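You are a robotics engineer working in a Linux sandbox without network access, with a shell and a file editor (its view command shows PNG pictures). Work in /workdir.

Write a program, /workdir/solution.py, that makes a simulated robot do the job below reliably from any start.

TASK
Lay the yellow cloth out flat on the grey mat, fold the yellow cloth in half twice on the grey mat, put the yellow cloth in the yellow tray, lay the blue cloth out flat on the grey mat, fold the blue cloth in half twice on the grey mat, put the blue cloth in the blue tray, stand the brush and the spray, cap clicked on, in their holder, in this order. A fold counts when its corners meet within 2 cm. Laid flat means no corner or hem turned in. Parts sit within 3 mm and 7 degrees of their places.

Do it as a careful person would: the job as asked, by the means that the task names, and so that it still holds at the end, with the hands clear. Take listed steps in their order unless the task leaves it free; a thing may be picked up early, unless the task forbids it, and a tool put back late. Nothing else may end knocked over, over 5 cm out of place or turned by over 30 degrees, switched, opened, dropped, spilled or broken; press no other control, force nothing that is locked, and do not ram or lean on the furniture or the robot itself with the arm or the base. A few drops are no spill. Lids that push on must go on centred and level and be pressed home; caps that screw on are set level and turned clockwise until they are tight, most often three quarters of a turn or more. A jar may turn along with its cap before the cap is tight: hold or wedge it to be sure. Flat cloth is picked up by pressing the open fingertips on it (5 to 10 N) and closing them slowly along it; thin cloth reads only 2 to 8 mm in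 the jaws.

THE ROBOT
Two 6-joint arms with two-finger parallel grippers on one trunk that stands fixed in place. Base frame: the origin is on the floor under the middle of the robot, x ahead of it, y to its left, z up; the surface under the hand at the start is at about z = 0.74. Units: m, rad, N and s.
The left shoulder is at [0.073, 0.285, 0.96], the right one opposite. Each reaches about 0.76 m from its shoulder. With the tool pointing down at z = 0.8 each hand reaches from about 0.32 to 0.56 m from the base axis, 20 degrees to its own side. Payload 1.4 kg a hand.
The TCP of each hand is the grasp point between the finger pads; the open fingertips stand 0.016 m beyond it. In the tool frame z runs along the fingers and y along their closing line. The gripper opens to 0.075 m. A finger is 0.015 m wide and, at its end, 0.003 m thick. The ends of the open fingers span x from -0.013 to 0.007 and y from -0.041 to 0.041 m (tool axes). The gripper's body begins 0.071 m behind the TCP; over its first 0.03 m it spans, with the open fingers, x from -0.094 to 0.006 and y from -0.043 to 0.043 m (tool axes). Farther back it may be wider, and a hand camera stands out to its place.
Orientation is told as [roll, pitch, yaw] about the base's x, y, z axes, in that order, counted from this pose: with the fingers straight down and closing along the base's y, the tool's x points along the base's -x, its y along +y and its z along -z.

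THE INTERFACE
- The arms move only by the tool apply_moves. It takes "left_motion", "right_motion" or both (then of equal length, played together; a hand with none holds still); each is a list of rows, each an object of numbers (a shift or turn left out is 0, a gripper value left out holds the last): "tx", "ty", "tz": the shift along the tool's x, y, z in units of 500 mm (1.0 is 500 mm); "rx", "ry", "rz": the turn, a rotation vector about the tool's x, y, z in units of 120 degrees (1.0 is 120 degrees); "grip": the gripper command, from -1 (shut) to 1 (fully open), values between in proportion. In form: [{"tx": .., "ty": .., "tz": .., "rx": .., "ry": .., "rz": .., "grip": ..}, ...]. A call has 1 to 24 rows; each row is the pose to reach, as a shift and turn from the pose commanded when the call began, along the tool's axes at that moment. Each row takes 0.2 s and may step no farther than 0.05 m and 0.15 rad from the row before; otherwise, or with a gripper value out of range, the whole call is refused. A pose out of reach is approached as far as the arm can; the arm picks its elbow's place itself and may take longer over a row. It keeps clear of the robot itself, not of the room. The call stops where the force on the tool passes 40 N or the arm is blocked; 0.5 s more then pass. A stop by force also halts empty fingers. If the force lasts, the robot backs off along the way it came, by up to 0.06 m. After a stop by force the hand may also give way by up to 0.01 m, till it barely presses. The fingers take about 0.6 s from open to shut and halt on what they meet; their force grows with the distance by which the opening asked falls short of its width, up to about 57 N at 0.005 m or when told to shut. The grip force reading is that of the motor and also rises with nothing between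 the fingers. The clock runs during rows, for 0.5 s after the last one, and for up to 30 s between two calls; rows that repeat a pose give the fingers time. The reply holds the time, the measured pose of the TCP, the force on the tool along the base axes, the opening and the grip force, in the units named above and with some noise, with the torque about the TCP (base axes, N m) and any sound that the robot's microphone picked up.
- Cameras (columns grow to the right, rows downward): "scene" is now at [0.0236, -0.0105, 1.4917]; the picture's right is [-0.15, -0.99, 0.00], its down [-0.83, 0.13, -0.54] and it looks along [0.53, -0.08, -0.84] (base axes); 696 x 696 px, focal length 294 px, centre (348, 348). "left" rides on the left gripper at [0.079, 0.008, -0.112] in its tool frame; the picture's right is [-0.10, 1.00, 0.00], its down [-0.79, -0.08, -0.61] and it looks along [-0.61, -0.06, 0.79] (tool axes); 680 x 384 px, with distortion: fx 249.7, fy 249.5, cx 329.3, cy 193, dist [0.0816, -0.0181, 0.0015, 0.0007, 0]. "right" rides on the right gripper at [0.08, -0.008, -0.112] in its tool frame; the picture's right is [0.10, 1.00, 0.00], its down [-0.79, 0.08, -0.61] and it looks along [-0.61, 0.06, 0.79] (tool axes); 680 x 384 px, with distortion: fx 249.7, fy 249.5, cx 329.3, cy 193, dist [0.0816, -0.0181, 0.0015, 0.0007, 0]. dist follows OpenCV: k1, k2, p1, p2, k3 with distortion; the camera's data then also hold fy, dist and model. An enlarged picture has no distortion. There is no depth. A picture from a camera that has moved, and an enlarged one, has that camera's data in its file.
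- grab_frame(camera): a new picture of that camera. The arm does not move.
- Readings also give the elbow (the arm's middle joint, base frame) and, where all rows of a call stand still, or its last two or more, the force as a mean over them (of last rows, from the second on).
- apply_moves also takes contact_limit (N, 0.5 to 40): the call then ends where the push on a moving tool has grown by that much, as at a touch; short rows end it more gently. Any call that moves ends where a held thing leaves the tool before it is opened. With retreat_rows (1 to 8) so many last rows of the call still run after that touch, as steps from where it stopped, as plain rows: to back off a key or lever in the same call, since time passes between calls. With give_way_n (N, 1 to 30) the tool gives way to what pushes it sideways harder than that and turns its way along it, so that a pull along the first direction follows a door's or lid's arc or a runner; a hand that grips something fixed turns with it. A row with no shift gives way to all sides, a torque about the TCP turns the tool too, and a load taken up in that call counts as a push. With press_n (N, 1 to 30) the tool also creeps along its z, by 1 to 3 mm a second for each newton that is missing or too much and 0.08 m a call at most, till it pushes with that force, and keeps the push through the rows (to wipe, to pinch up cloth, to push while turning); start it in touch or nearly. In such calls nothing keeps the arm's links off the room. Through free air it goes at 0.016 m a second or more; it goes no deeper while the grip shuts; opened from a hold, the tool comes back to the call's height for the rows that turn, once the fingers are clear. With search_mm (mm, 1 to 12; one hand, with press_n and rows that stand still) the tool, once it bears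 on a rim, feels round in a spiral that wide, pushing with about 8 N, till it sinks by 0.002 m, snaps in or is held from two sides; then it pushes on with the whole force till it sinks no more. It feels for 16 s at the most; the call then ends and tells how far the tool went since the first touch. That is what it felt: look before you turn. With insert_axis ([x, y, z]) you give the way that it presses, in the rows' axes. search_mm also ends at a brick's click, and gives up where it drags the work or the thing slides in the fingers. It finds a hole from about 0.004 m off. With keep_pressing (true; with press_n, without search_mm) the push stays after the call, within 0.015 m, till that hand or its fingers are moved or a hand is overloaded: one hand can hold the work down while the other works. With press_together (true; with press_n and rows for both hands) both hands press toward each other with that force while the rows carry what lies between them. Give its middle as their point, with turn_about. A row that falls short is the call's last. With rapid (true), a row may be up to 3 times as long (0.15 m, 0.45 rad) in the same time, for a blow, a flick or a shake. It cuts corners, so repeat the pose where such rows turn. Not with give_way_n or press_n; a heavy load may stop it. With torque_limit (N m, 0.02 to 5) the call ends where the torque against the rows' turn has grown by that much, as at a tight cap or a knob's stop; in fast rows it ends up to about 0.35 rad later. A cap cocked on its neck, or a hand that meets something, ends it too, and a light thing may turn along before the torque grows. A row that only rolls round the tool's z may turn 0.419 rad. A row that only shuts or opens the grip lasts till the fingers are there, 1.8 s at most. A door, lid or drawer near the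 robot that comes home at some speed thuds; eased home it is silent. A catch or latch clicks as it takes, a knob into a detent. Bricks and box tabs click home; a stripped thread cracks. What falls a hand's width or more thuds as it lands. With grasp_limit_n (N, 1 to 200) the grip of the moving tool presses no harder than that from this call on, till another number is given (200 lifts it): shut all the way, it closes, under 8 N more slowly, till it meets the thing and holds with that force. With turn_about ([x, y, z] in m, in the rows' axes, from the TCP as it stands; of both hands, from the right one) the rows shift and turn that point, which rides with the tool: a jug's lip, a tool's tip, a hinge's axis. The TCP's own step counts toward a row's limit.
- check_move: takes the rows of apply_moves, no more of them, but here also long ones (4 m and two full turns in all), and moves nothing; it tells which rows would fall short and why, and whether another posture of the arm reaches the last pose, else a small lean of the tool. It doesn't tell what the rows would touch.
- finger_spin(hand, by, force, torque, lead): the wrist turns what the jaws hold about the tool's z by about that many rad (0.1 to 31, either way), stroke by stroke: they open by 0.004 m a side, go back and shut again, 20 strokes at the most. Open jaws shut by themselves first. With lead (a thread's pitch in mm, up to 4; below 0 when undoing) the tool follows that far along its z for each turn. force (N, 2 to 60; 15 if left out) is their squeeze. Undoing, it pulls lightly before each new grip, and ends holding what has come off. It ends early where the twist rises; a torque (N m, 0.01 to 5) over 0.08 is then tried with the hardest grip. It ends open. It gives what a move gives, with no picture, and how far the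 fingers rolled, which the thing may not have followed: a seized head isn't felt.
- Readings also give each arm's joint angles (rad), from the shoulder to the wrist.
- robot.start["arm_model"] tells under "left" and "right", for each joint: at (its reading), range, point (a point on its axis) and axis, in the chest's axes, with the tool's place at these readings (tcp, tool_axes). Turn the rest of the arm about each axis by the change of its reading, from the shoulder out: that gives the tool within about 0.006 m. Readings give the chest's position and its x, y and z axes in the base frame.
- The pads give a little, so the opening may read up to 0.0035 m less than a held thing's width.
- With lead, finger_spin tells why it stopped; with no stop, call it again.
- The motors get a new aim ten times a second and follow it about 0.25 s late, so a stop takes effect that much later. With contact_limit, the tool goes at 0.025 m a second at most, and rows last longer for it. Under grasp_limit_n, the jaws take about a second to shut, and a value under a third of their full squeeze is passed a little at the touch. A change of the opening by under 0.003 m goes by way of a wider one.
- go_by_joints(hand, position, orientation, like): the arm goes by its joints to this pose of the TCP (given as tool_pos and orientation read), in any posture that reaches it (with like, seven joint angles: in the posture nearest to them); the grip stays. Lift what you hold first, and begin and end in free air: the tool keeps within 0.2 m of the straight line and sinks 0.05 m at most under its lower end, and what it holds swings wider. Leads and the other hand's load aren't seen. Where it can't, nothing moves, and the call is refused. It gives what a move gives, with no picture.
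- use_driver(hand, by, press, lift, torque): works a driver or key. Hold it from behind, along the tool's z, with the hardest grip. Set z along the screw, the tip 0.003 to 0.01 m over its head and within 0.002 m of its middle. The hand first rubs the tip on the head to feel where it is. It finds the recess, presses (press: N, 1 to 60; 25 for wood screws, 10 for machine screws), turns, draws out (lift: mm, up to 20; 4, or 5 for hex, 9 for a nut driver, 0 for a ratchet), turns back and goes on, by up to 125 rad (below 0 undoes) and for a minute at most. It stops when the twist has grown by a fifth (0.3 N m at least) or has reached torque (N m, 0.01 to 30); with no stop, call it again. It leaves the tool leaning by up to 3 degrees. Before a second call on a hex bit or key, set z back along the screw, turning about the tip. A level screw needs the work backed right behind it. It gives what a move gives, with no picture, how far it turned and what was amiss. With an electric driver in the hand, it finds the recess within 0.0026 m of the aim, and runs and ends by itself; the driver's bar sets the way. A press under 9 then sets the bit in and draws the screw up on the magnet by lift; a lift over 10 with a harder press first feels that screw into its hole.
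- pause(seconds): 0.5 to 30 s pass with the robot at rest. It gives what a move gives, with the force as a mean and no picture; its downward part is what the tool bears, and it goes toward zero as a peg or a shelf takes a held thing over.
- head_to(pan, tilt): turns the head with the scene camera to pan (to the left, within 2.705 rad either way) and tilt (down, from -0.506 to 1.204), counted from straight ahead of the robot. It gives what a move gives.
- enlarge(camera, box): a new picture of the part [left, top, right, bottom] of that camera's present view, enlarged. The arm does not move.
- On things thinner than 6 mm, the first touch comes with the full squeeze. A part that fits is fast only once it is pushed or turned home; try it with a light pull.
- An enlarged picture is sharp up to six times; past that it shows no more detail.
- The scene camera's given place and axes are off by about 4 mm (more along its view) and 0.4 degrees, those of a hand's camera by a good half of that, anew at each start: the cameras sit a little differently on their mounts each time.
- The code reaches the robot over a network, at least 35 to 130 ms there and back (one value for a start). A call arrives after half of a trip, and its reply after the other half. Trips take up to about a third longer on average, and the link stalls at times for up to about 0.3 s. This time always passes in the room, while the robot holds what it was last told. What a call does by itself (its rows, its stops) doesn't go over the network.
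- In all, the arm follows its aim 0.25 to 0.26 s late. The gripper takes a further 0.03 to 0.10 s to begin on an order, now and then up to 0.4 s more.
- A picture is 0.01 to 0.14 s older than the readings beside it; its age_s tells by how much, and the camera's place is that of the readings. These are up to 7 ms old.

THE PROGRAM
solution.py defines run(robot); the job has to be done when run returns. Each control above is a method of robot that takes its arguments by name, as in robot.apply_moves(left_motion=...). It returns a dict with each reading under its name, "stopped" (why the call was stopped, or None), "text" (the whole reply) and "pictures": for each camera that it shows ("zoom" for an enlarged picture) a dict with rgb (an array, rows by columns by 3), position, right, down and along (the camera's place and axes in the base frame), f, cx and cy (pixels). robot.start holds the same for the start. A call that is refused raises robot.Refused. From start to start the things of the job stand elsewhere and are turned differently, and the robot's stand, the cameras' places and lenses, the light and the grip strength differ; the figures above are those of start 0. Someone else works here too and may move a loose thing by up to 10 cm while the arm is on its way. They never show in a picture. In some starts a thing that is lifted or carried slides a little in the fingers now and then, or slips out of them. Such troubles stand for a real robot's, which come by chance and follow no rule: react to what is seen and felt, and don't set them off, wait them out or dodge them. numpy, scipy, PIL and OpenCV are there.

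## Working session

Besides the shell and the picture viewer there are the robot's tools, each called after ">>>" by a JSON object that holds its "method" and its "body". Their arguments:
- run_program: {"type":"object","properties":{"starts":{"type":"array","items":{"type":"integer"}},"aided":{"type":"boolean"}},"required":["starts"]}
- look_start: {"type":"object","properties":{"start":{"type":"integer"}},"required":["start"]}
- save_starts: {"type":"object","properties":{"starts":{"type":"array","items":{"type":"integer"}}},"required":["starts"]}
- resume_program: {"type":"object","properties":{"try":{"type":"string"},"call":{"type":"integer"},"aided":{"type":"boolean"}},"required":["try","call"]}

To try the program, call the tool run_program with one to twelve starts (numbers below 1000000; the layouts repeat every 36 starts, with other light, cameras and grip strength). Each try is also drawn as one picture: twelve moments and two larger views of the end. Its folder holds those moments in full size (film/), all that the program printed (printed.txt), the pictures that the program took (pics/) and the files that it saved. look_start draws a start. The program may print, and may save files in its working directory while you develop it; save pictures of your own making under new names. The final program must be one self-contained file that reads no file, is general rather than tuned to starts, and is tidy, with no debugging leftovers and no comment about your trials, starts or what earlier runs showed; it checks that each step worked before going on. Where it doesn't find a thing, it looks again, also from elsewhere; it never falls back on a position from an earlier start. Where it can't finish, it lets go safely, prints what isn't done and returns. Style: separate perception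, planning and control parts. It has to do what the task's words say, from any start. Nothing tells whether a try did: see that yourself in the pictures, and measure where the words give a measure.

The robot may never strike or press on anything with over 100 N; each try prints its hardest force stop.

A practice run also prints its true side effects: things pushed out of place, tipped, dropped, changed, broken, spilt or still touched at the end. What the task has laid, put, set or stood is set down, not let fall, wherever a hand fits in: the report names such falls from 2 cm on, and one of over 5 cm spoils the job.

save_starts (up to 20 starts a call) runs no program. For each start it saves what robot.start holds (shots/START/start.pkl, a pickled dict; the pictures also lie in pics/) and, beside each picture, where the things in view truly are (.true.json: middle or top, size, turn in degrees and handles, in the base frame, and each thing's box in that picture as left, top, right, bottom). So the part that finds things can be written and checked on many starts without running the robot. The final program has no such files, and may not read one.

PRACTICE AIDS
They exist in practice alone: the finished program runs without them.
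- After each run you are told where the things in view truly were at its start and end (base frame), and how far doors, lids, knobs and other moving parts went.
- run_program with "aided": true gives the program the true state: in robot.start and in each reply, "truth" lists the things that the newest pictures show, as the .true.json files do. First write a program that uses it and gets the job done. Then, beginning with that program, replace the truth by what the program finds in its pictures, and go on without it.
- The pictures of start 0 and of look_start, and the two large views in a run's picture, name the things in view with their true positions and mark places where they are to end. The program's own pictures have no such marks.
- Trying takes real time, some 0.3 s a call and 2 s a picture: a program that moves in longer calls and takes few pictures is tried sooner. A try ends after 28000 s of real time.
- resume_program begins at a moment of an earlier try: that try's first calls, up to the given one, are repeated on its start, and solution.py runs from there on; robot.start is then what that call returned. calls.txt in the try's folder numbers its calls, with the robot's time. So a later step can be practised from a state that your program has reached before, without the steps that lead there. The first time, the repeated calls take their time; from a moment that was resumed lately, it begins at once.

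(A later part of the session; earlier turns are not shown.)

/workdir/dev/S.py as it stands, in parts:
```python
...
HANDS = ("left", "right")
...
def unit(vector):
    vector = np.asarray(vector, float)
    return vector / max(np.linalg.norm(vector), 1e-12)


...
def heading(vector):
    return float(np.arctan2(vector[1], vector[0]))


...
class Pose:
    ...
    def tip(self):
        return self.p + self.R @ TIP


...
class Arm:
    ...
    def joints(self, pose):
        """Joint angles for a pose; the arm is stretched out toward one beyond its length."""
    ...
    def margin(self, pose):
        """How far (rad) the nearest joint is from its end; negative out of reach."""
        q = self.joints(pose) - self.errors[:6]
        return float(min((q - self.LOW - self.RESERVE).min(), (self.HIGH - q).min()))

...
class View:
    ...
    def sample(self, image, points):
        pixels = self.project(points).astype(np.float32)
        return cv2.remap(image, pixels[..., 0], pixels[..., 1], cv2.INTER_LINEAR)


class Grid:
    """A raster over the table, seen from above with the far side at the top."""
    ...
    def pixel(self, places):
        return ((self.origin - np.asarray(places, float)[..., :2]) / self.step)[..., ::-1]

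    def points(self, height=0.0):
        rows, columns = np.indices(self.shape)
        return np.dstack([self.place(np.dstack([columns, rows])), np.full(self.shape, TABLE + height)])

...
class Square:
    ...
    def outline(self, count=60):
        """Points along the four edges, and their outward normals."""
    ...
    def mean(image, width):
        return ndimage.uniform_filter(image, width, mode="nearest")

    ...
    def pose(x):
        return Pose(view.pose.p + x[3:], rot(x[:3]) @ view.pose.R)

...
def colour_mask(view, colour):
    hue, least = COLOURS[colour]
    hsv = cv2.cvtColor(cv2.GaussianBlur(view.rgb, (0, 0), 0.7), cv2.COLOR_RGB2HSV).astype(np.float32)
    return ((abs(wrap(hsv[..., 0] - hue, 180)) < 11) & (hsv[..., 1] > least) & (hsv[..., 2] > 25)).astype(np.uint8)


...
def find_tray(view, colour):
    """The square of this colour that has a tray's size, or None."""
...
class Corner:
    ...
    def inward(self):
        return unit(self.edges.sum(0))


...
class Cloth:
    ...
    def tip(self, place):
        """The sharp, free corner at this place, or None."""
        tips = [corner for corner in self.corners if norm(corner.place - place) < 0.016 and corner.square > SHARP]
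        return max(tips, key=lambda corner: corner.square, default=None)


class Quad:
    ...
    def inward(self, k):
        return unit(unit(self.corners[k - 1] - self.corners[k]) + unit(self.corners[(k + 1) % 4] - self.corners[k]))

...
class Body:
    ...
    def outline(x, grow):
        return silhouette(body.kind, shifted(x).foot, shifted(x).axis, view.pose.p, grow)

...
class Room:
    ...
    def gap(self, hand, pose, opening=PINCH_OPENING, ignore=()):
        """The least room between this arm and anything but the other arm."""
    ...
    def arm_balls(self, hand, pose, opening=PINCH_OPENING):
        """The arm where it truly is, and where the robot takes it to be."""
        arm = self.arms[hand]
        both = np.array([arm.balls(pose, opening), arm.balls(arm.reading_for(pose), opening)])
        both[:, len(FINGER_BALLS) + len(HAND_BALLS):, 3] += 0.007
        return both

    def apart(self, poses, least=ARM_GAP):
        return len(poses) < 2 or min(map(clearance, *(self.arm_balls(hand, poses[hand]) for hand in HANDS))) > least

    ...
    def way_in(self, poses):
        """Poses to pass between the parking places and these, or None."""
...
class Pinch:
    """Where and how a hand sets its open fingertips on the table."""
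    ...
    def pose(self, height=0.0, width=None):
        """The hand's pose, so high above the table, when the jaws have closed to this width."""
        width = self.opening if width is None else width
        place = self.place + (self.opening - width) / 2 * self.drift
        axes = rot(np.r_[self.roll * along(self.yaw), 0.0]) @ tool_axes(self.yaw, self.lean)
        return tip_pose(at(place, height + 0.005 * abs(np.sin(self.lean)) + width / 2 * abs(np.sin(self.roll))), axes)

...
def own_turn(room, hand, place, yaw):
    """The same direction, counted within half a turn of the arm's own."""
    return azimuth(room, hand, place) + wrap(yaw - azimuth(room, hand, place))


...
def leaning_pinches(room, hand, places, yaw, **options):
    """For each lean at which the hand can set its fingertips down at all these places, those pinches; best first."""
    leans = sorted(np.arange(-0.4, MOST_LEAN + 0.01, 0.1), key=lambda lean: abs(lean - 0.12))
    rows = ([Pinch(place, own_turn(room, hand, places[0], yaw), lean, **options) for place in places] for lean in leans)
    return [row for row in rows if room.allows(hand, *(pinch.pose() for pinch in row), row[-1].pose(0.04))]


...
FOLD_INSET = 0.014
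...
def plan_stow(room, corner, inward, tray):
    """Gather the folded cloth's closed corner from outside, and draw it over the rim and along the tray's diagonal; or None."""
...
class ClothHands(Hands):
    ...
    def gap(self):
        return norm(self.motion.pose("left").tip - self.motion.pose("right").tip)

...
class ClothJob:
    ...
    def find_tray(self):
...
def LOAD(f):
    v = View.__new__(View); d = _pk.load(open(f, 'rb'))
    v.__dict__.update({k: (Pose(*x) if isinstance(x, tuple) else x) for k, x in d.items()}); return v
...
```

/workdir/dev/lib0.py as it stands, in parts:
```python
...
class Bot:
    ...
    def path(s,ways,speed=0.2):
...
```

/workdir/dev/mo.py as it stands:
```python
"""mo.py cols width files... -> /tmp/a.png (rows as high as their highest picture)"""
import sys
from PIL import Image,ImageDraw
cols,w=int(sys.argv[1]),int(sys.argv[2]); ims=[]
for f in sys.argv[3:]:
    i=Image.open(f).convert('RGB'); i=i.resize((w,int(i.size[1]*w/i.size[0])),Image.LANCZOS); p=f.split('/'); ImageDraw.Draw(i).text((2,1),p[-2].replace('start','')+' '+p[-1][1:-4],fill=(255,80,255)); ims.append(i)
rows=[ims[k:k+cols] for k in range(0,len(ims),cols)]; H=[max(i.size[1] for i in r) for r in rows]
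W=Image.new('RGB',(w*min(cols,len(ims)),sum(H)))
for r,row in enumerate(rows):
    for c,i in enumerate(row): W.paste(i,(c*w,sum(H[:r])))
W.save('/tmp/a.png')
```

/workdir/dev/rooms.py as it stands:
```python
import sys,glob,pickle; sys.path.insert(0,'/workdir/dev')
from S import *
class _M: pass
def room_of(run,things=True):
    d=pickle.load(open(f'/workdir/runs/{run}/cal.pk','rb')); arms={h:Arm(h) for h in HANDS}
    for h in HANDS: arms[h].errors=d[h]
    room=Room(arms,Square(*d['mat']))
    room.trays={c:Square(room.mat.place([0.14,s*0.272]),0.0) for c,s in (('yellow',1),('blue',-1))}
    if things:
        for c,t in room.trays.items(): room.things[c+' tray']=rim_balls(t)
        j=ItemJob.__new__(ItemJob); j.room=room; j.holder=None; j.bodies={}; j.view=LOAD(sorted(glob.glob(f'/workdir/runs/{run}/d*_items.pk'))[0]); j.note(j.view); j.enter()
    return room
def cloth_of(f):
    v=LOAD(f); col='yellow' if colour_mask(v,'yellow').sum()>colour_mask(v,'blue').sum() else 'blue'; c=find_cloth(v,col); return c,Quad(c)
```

```bash
cd /workdir; sed -i 's/cl=cloth_of(\([^)]*\)); q=Quad(cl)/cl,q=cloth_of(\1)/' /tmp/t.py; python3 /tmp/t.py
```

```text
d006_hang [[0.41200000047683716, -0.028999999165534973], [0.6690000295639038, -0.04399999976158142], [0.6790000200271606, 0.20800000429153442], [0.42899999022483826, 0.22599999606609344]] 1 Square(middle=array([0.5373, 0.1071]), yaw=0.0)
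 wipe None pull False
   1 1.0 (np.float64(7.515406592285377), {'left': np.float64(1.07), 'right': np.float64(2.07)})
      [0.532 0.095] [0, 0] False True
      [0.517 0.095] [0, 0] False True
      [0.549 0.095] [0, 0] False True
      [0.502 0.095] [0, 0] False True
      [0.567 0.095] [0, 0] False True
      [0.592 0.095] [0, 0] False True
      [0.477 0.095] [5, 0] False True
      [0.617 0.095] [0, 0] False False
      [0.457 0.107] [7, 0] False True
   1 -1.0 None
   2 1.0 (np.float64(1.654759008217513e-30), {'left': np.float64(-1.57), 'right': np.float64(1.57)})
      [0.532 0.095] [0, 0] False True
      [0.517 0.095] [0, 0] False True
      [0.549 0.095] [0, 0] False True
      [0.502 0.095] [0, 0] False True
      [0.567 0.095] [0, 0] False True
      [0.592 0.095] [0, 0] False True
      [0.477 0.095] [2, 0] False True
      [0.617 0.095] [0, 0] False True
      [0.457 0.107] [8, 0] False True
   2 -1.0 None
d018_stretch [[0.38499999046325684, 0.2290000021457672], [0.41100001335144043, -0.020999999716877937], [0.6650000214576721, -0.0020000000949949026], [0.6389999985694885, 0.25200000405311584]] 2 Square(middle=array([0.5373, 0.1071]), yaw=0.0)
 wipe None pull False
   1 1.0 (np.float64(3.3200000000000003), {'left': np.float64(1.57), 'right': np.float64(1.82)})
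      [0.532 0.095] [0, 0] False True
      [0.517 0.095] [0, 0] False True
      [0.549 0.095] [0, 0] False True
      [0.502 0.095] [0, 0] False True
      [0.567 0.095] [0, 0] False True
      [0.592 0.095] [0, 0] False True
      [0.477 0.095] [3, 0] False True
      [0.617 0.095] [0, 0] False True
      [0.457 0.107] [8, 0] False True
   1 -1.0 None
   2 1.0 (np.float64(5.898059818321148e-16), {'left': np.float64(-1.57), 'right': np.float64(1.57)})
      [0.532 0.095] [0, 0] False True
      [0.517 0.095] [0, 0] False True
      [0.549 0.095] [0, 0] False True
      [0.502 0.095] [0, 0] False True
      [0.567 0.095] [0, 0] False True
      [0.592 0.095] [0, 0] False True
      [0.477 0.095] [2, 0] False True
      [0.617 0.095] [0, 0] False True
      [0.457 0.107] [8, 0] False True
   2 -1.0 None
d010_stretch [[0.4099999964237213, 0.2290000021457672], [0.4099999964237213, -0.023000000044703484], [0.6690000295639038, -0.024000000208616257], [0.6620000004768372, 0.23000000417232513]] 2 Square(middle=array([0.5373, 0.1071]), yaw=0.0)
 wipe None pull False
   1 1.0 (np.float64(5.119999999999999), {'left': np.float64(1.57), 'right': np.float64(2.07)})
      [0.532 0.095] [0, 0] False True
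      [0.517 0.095] [0, 0] False True
      [0.549 0.095] [0, 0] False True
      [0.502 0.095] [0, 0] False True
      [0.567 0.095] [0, 0] False True
      [0.592 0.095] [0, 0] False True
      [0.477 0.095] [3, 0] False True
      [0.617 0.095] [0, 0] False False
      [0.457 0.107] [8, 0] False True
   1 -1.0 None
   2 1.0 (np.float64(3.4694469519537005e-17), {'left': np.float64(-1.57), 'right': np.float64(1.57)})
      [0.532 0.095] [0, 0] False True
      [0.517 0.095] [0, 0] False True
      [0.549 0.095] [0, 0] False True
      [0.502 0.095] [0, 0] False True
      [0.567 0.095] [0, 0] False True
      [0.592 0.095] [0, 0] False True
      [0.477 0.095] [2, 0] False True
      [0.617 0.095] [0, 0] False True
      [0.457 0.107] [8, 0] False True
   2 -1.0 None
[[ 0.345  0.015]
 [ 0.389 -0.104]
 [ 0.632 -0.009]
 [ 0.583  0.107]] Square(middle=array([0.481 , 0.0097]), yaw=0.0)
[[ 0.5103 -0.0568]
 [ 0.4642  0.0613]] None
```

```bash
cd /workdir; cat > /tmp/t.py <<'E'
import sys,time; sys.path.insert(0,'/workdir/dev')
from rooms import *
room=room_of('048_start6'); ends=np.array([[ 0.5103,-0.0568],[ 0.4642,0.0613]])
inset = FOLD_INSET * unit(ends[0] - ends[1]); places = sorted([ends[0] - inset, ends[1] + inset], key=lambda place: -place[1])
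for hand, place, other in zip(HANDS, places, places[::-1]):
    for lean in np.arange(0.3,0.91,0.1):
        p=Pinch(place,own_turn(room,hand,place,heading(other-place)),lean,0.042)
        print(hand,round(lean,1),round(room.arms[hand].margin(p.pose()),2),round(room.gap(hand,p.pose()),3),room.arms[hand].joints(p.pose()).round(2))
for l in np.arange(0.4,0.81,0.1):
    print(round(l,1),[round(1e3*min(map(clearance,*(room.arm_balls(h,Pinch(pl,heading(o-pl),le,0.042).pose(),0.042) for h,pl,o,le in zip(HANDS,places,places[::-1],(l,r)))))) for r in np.arange(0.4,0.81,0.1)])
E
python3 /tmp/t.py; cat dev/t_feas.py | head -40
```

```text
left 0.3 0.63 0.082 [ 0.54  0.92  1.37  0.6   1.39 -0.64]
left 0.4 0.77 0.071 [ 0.51  0.86  1.51  0.45  1.32 -0.65]
left 0.5 0.9 0.059 [ 0.48  0.81  1.64  0.3   1.25 -0.65]
left 0.6 1.01 0.046 [ 0.46  0.77  1.75  0.15  1.18 -0.65]
left 0.7 1.04 0.032 [ 0.43  0.75  1.85 -0.    1.11 -0.64]
left 0.8 0.96 0.018 [ 0.4   0.74  1.93 -0.16  1.03 -0.62]
left 0.9 0.89 0.004 [ 0.37  0.75  2.01 -0.33  0.96 -0.59]
right 0.3 0.14 0.071 [ 0.5   1.18  0.87  1.06  1.27 -1.44]
right 0.4 0.16 0.058 [ 0.46  1.17  0.89  1.04  1.17 -1.47]
right 0.5 0.17 0.044 [ 0.43  1.17  0.91  1.04  1.07 -1.51]
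right 0.6 0.17 0.031 [ 0.39  1.18  0.9   1.04  0.97 -1.55]
right 0.7 0.15 0.017 [ 0.36  1.2   0.89  1.06  0.87 -1.59]
right 0.8 0.12 0.004 [ 0.33  1.24  0.85  1.1   0.77 -1.64]
right 0.9 0.06 -0.005 [ 0.3   1.29  0.8   1.15  0.67 -1.69]
0.4 [-17, -7, 7, 21, 35]
0.5 [-7, 6, 19, 34, 48]
0.6 [7, 19, 33, 47, 62]
0.7 [21, 33, 47, 61, 76]
0.8 [34, 47, 61, 75, 85]
"""Feasibility of the cloth plans over all layouts, with synthetic cloths."""
import sys,json,time,os
sys.path.insert(0,'/workdir/dev'); from S import *
os.chdir('/tmp')
def synth(corners):
    mid=np.mean(corners,0)
    v=View(dict(rgb=np.zeros((400,400,3),np.uint8),position=[*mid,1.74],right=[0,-1,0],down=[-1,0,0],along=[0,0,-1],f=1000,cx=200,cy=200))
    cv2.fillPoly(v.rgb,[np.round(v.project([at(c,0.002) for c in corners])*8).astype(np.int32)],(230,190,30),shift=3)
    c=find_cloth(v,'yellow'); return c,Quad(c)
def rect(mid,yaw,a,b): return np.array([mid+turned(s*[a/2,b/2],yaw) for s in SQUARE])
def layout(no):
    T={t['name']:t for t in json.load(open(f'/workdir/shots/{no}/pics/000_scene.true.json'))['things']}
    mat=Square(np.array(T['grey mat']['top'][:2]),0.0); room=Room({h:Arm(h) for h in HANDS},mat)
    trays={s:Square(mat.place([0.14,0.272*s]),0.0) for s in (1,-1)}
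    for s in trays: room.things[f't{s}']=rim_balls(trays[s])
    for n,r,h in (('screen spray',0.016,0.092),('dust brush',0.013,0.094),('spray cap',0.012,0.029)):
        if n in T: room.things[n]=column_balls(T[n]['centre'][:2],r,h)
    return mat,room,trays,T
def grid_layout(x,y):
    mat=Square(np.array([x,y]),0.0); room=Room({h:Arm(h) for h in HANDS},mat)
    trays={s:Square(mat.place([0.14,0.272*s]),0.0) for s in (1,-1)}
    for s in trays: room.things[f't{s}']=rim_balls(trays[s])
    return mat,room,trays
def ramp_of(p): return round((norm(np.mean([p.way[-9][h].tip[:2]-p.way[-3][h].tip[:2] for h in HANDS],0))-0.104)/0.11,1),trail_of(p)
if __name__=='__main__':
  for x,y in itertools.product([float(a) for a in sys.argv[1:]],(-0.04,0.01,0.06,0.11,0.16)):
    mat,room,trays=grid_layout(x,y); t=time.time(); out=[]
    cl,q=synth(rect(mat.middle,0.02,0.25,0.25))
    for side in (1,-1):
        p=plan_first_fold(room,q,side); out+=['| f1',p and (int(round(np.degrees(heading(p.onward)))),ramp_of(p))]
        if not p: continue
        ends=np.mean([p.way[-3][h].tip[:2] for h in HANDS],0); mid=ends-p.onward*(0.104-0.0625)
        p2=plan_second_fold(room,mid+0.0625*p.onward,mid-0.0625*p.onward,trays[side]); out+=['f2',p2 and (int(round(np.degrees(heading(p2.onward)))),ramp_of(p2))]
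        if not p2: continue
        ends=np.mean([p2.way[-3][h].tip[:2] for h in HANDS],0); mid=ends-p2.onward*(0.104-0.0625); spine=left_of(p2.onward)*np.sign(p.onward[1])
        corner=mid+0.0625*(spine+p2.onward); p3=plan_stow(room,corner,-unit(spine+p2.onward),trays[side])
        out+=[(mid-mat.middle).round(2),'st',p3 and (int(round(np.degrees(heading(p3.onward)))),round(float(list(p3.pinches.values())[0].lean),1))]
    print(mat.middle,*out,f'{time.time()-t:.0f}s',flush=True)
```

```bash
cd /workdir; cat >> /tmp/t.py <<'E'
opts={h:[p for p, in leaning_pinches(room,h,[pl],heading(o-pl),opening=0.042)] for h,pl,o in zip(HANDS,places,places[::-1])}
print({h:[round(p.lean,1) for p in opts[h]] for h in HANDS})
for l in opts['left']:
    for r in opts['right']:
        c=min(map(clearance,room.arm_balls('left',l.pose(),0.042),room.arm_balls('right',r.pose(),0.042)))
        if c>0.02:
            P={'left':l.pose(0.04),'right':r.pose(0.04)}
            print(round(l.lean,1),round(r.lean,1),round(c,3),room.way_in(P), room.apart(P,0.01), [room.gap(h,P[h]) for h in P])
print({k:v.mean(0).round(3) for k,v in room.things.items()})
E
python3 /tmp/t.py | tail -12
```

```text
right 0.5 0.17 0.044 [ 0.43  1.17  0.91  1.04  1.07 -1.51]
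right 0.6 0.17 0.031 [ 0.39  1.18  0.9   1.04  0.97 -1.55]
right 0.7 0.15 0.017 [ 0.36  1.2   0.89  1.06  0.87 -1.59]
right 0.8 0.12 0.004 [ 0.33  1.24  0.85  1.1   0.77 -1.64]
right 0.9 0.06 -0.005 [ 0.3   1.29  0.8   1.15  0.67 -1.69]
0.4 [-17, -7, 7, 21, 35]
0.5 [-7, 6, 19, 34, 48]
0.6 [7, 19, 33, 47, 62]
0.7 [21, 33, 47, 61, 76]
0.8 [34, 47, 61, 75, 85]
{'left': [np.float64(0.1), np.float64(0.2), np.float64(0.3), np.float64(0.4), np.float64(0.5), np.float64(0.6), np.float64(0.7)], 'right': []}
{'yellow tray': array([ 0.621,  0.281,  0.758, -0.003]), 'blue tray': array([ 0.621, -0.263,  0.758, -0.003]), 'brush': array([ 0.405, -0.442,  0.787,  0.014]), 'spray': array([ 0.326, -0.401,  0.788,  0.019]), 'cap': array([ 0.411, -0.517,  0.754,  0.015]), 'clutter': array([ 0.475, -0.577,  0.75 ,  0.008]), 'holder': array([ 0.503, -0.431,  0.76 ,  0.001])}
```

```bash
cd /workdir; cat > /tmp/t.py <<'E'
import sys,glob; sys.path.insert(0,'/workdir/dev')
from S import *
for f in glob.glob('runs/048_start*/d*_tray.pk'): cv2.imwrite(f[:-3]+'.jpg',LOAD(f).rgb[...,::-1])
E
python3 /tmp/t.py; python3 dev/mo.py 4 385 $(ls runs/048_start*/d*_corner.jpg | head -4) $(ls runs/048_start*/d*_tray.jpg | head -4) $(ls runs/048_start*/d*_snap_closed.jpg | head -4); ls runs/048_start*/d*_tray.jpg
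```

```text
runs/048_start14/d022_tray.jpg
runs/048_start14/d047_tray.jpg
runs/048_start4/d026_tray.jpg
runs/048_start8/d044_tray.jpg
```

View /tmp/a.png

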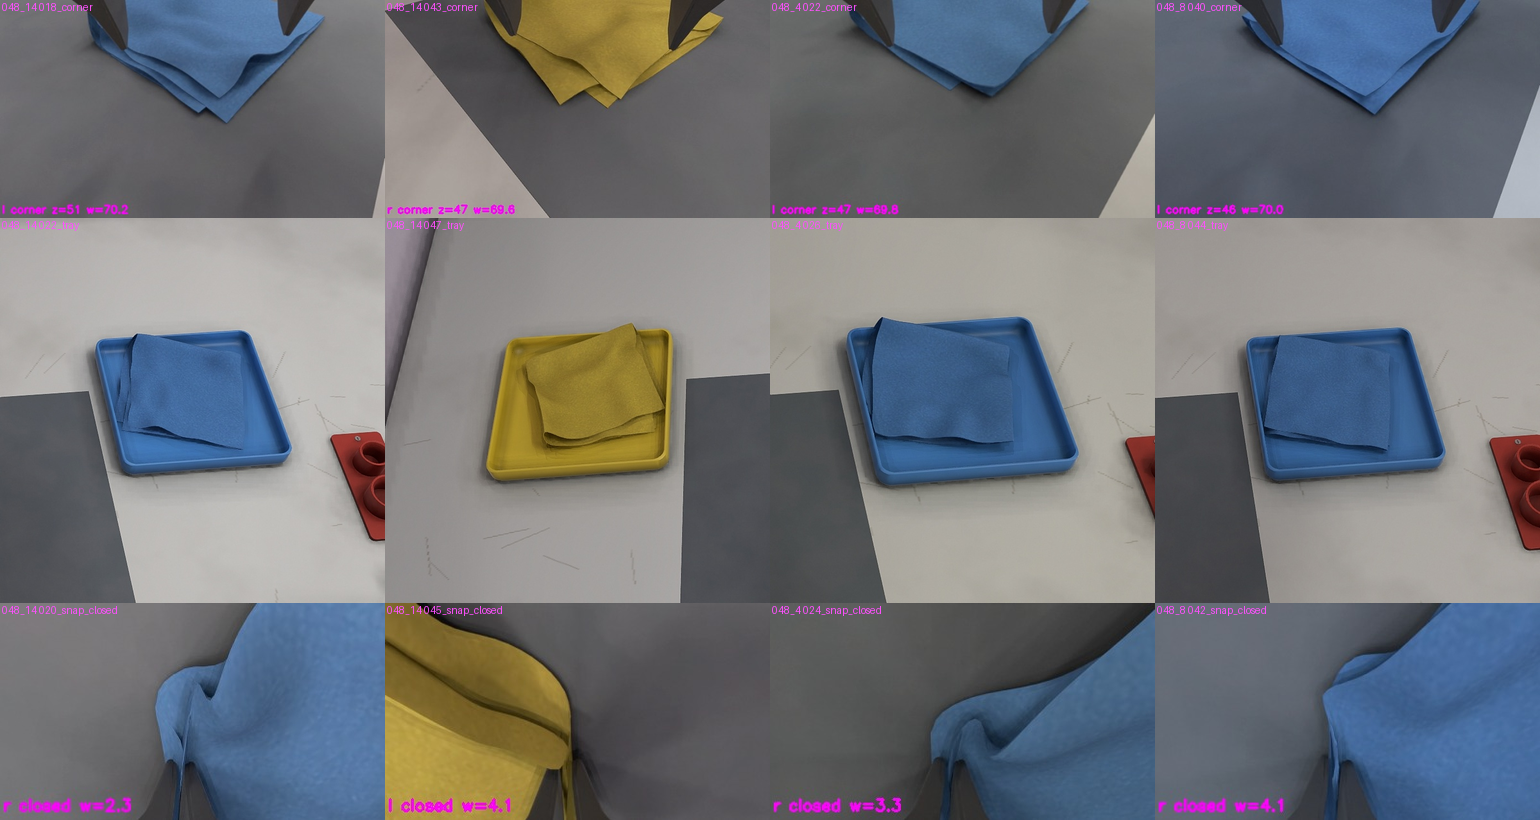

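```bash
cd /workdir; cat > /tmp/t.py <<'E'
import sys,glob,re; sys.path.insert(0,'/workdir/dev')
from rooms import *
ims=[]
for f in sorted(glob.glob('runs/048_start*/d*_tray.pk')):
    v=LOAD(f); n=int(f.split('/d')[-1][:3]); d=f.rsplit('/',1)[0]; e=LOAD(glob.glob(f'{d}/d{n-3:03d}_empty.pk')[0])
    col='yellow' if colour_mask(v,'yellow').sum()>colour_mask(v,'blue').sum() else 'blue'
    t=find_tray(v,col); g=Grid(t.middle,0.11,0.0006); P=g.points(0.008)
    a,b=v.sample(v.rgb,P),e.sample(e.rgb,P); im=np.clip(a.astype(np.float32)**0.8*3.3,0,255).astype(np.uint8).copy()
    for x in np.arange(-0.08,0.081,0.02):
        for y in np.arange(-0.08,0.081,0.02): cv2.circle(im,tuple(np.round(g.pixel(t.place([x,y]))).astype(int).tolist()),1,(255,0,255),-1)
    diff=np.clip(128+4*(a.astype(int)-b),0,255).astype(np.uint8); ims.append(np.vstack([im,diff]))
    room=room_of(d.split('/')[-1]); cl,q=cloth_of(glob.glob(f'{d}/d{n-6:03d}_fold2.pk')[0]); s=1 if col=='yellow' else -1
    k=int(np.argmax(q.corners@[1,s])); inward=q.inward(k); corner=cl.outline[(cl.outline@inward).argmin()]; p=plan_stow(room,corner,inward,t)
    print(f,t,'corner',(corner-t.middle).round(3),np.degrees(heading(-inward)).round(),[(list(w.values())[0].tip[:2]-t.middle).round(3).tolist() for w in p.way])
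cv2.imwrite('/tmp/a.png',np.hstack(ims)[...,::-1])
E
python3 /tmp/t.py; grep -B4 "SEEN .* stowed None" runs/048_start{14,4,8}/log.txt | grep carried
```

```text
runs/048_start14/d022_tray.pk Square(middle=array([ 0.6203, -0.3136]), yaw=np.float64(-0.0028306013712584874)) corner [-0.123  0.163] -53.0 [[-0.138, 0.186], [-0.08, 0.081], [-0.017, 0.017], [0.029, -0.029], [0.04, -0.04]]
runs/048_start14/d047_tray.pk Square(middle=array([0.6203, 0.2322]), yaw=np.float64(-0.0012371055680072797)) corner [-0.128 -0.163] 43.0 [[-0.146, -0.183], [-0.08, -0.08], [-0.017, -0.017], [0.029, 0.029], [0.04, 0.04]]
runs/048_start4/d026_tray.pk Square(middle=array([ 0.677 , -0.3079]), yaw=np.float64(-0.001112020060508626)) corner [-0.105  0.158] -42.0 [[-0.123, 0.177], [-0.08, 0.08], [-0.017, 0.017], [0.029, -0.029], [0.04, -0.04]]
runs/048_start8/d044_tray.pk Square(middle=array([ 0.6213, -0.215 ]), yaw=np.float64(-0.003699852788682099)) corner [-0.129  0.16 ] -49.0 [[-0.145, 0.182], [-0.08, 0.081], [-0.017, 0.017], [0.029, -0.029], [0.04, -0.04]]
```

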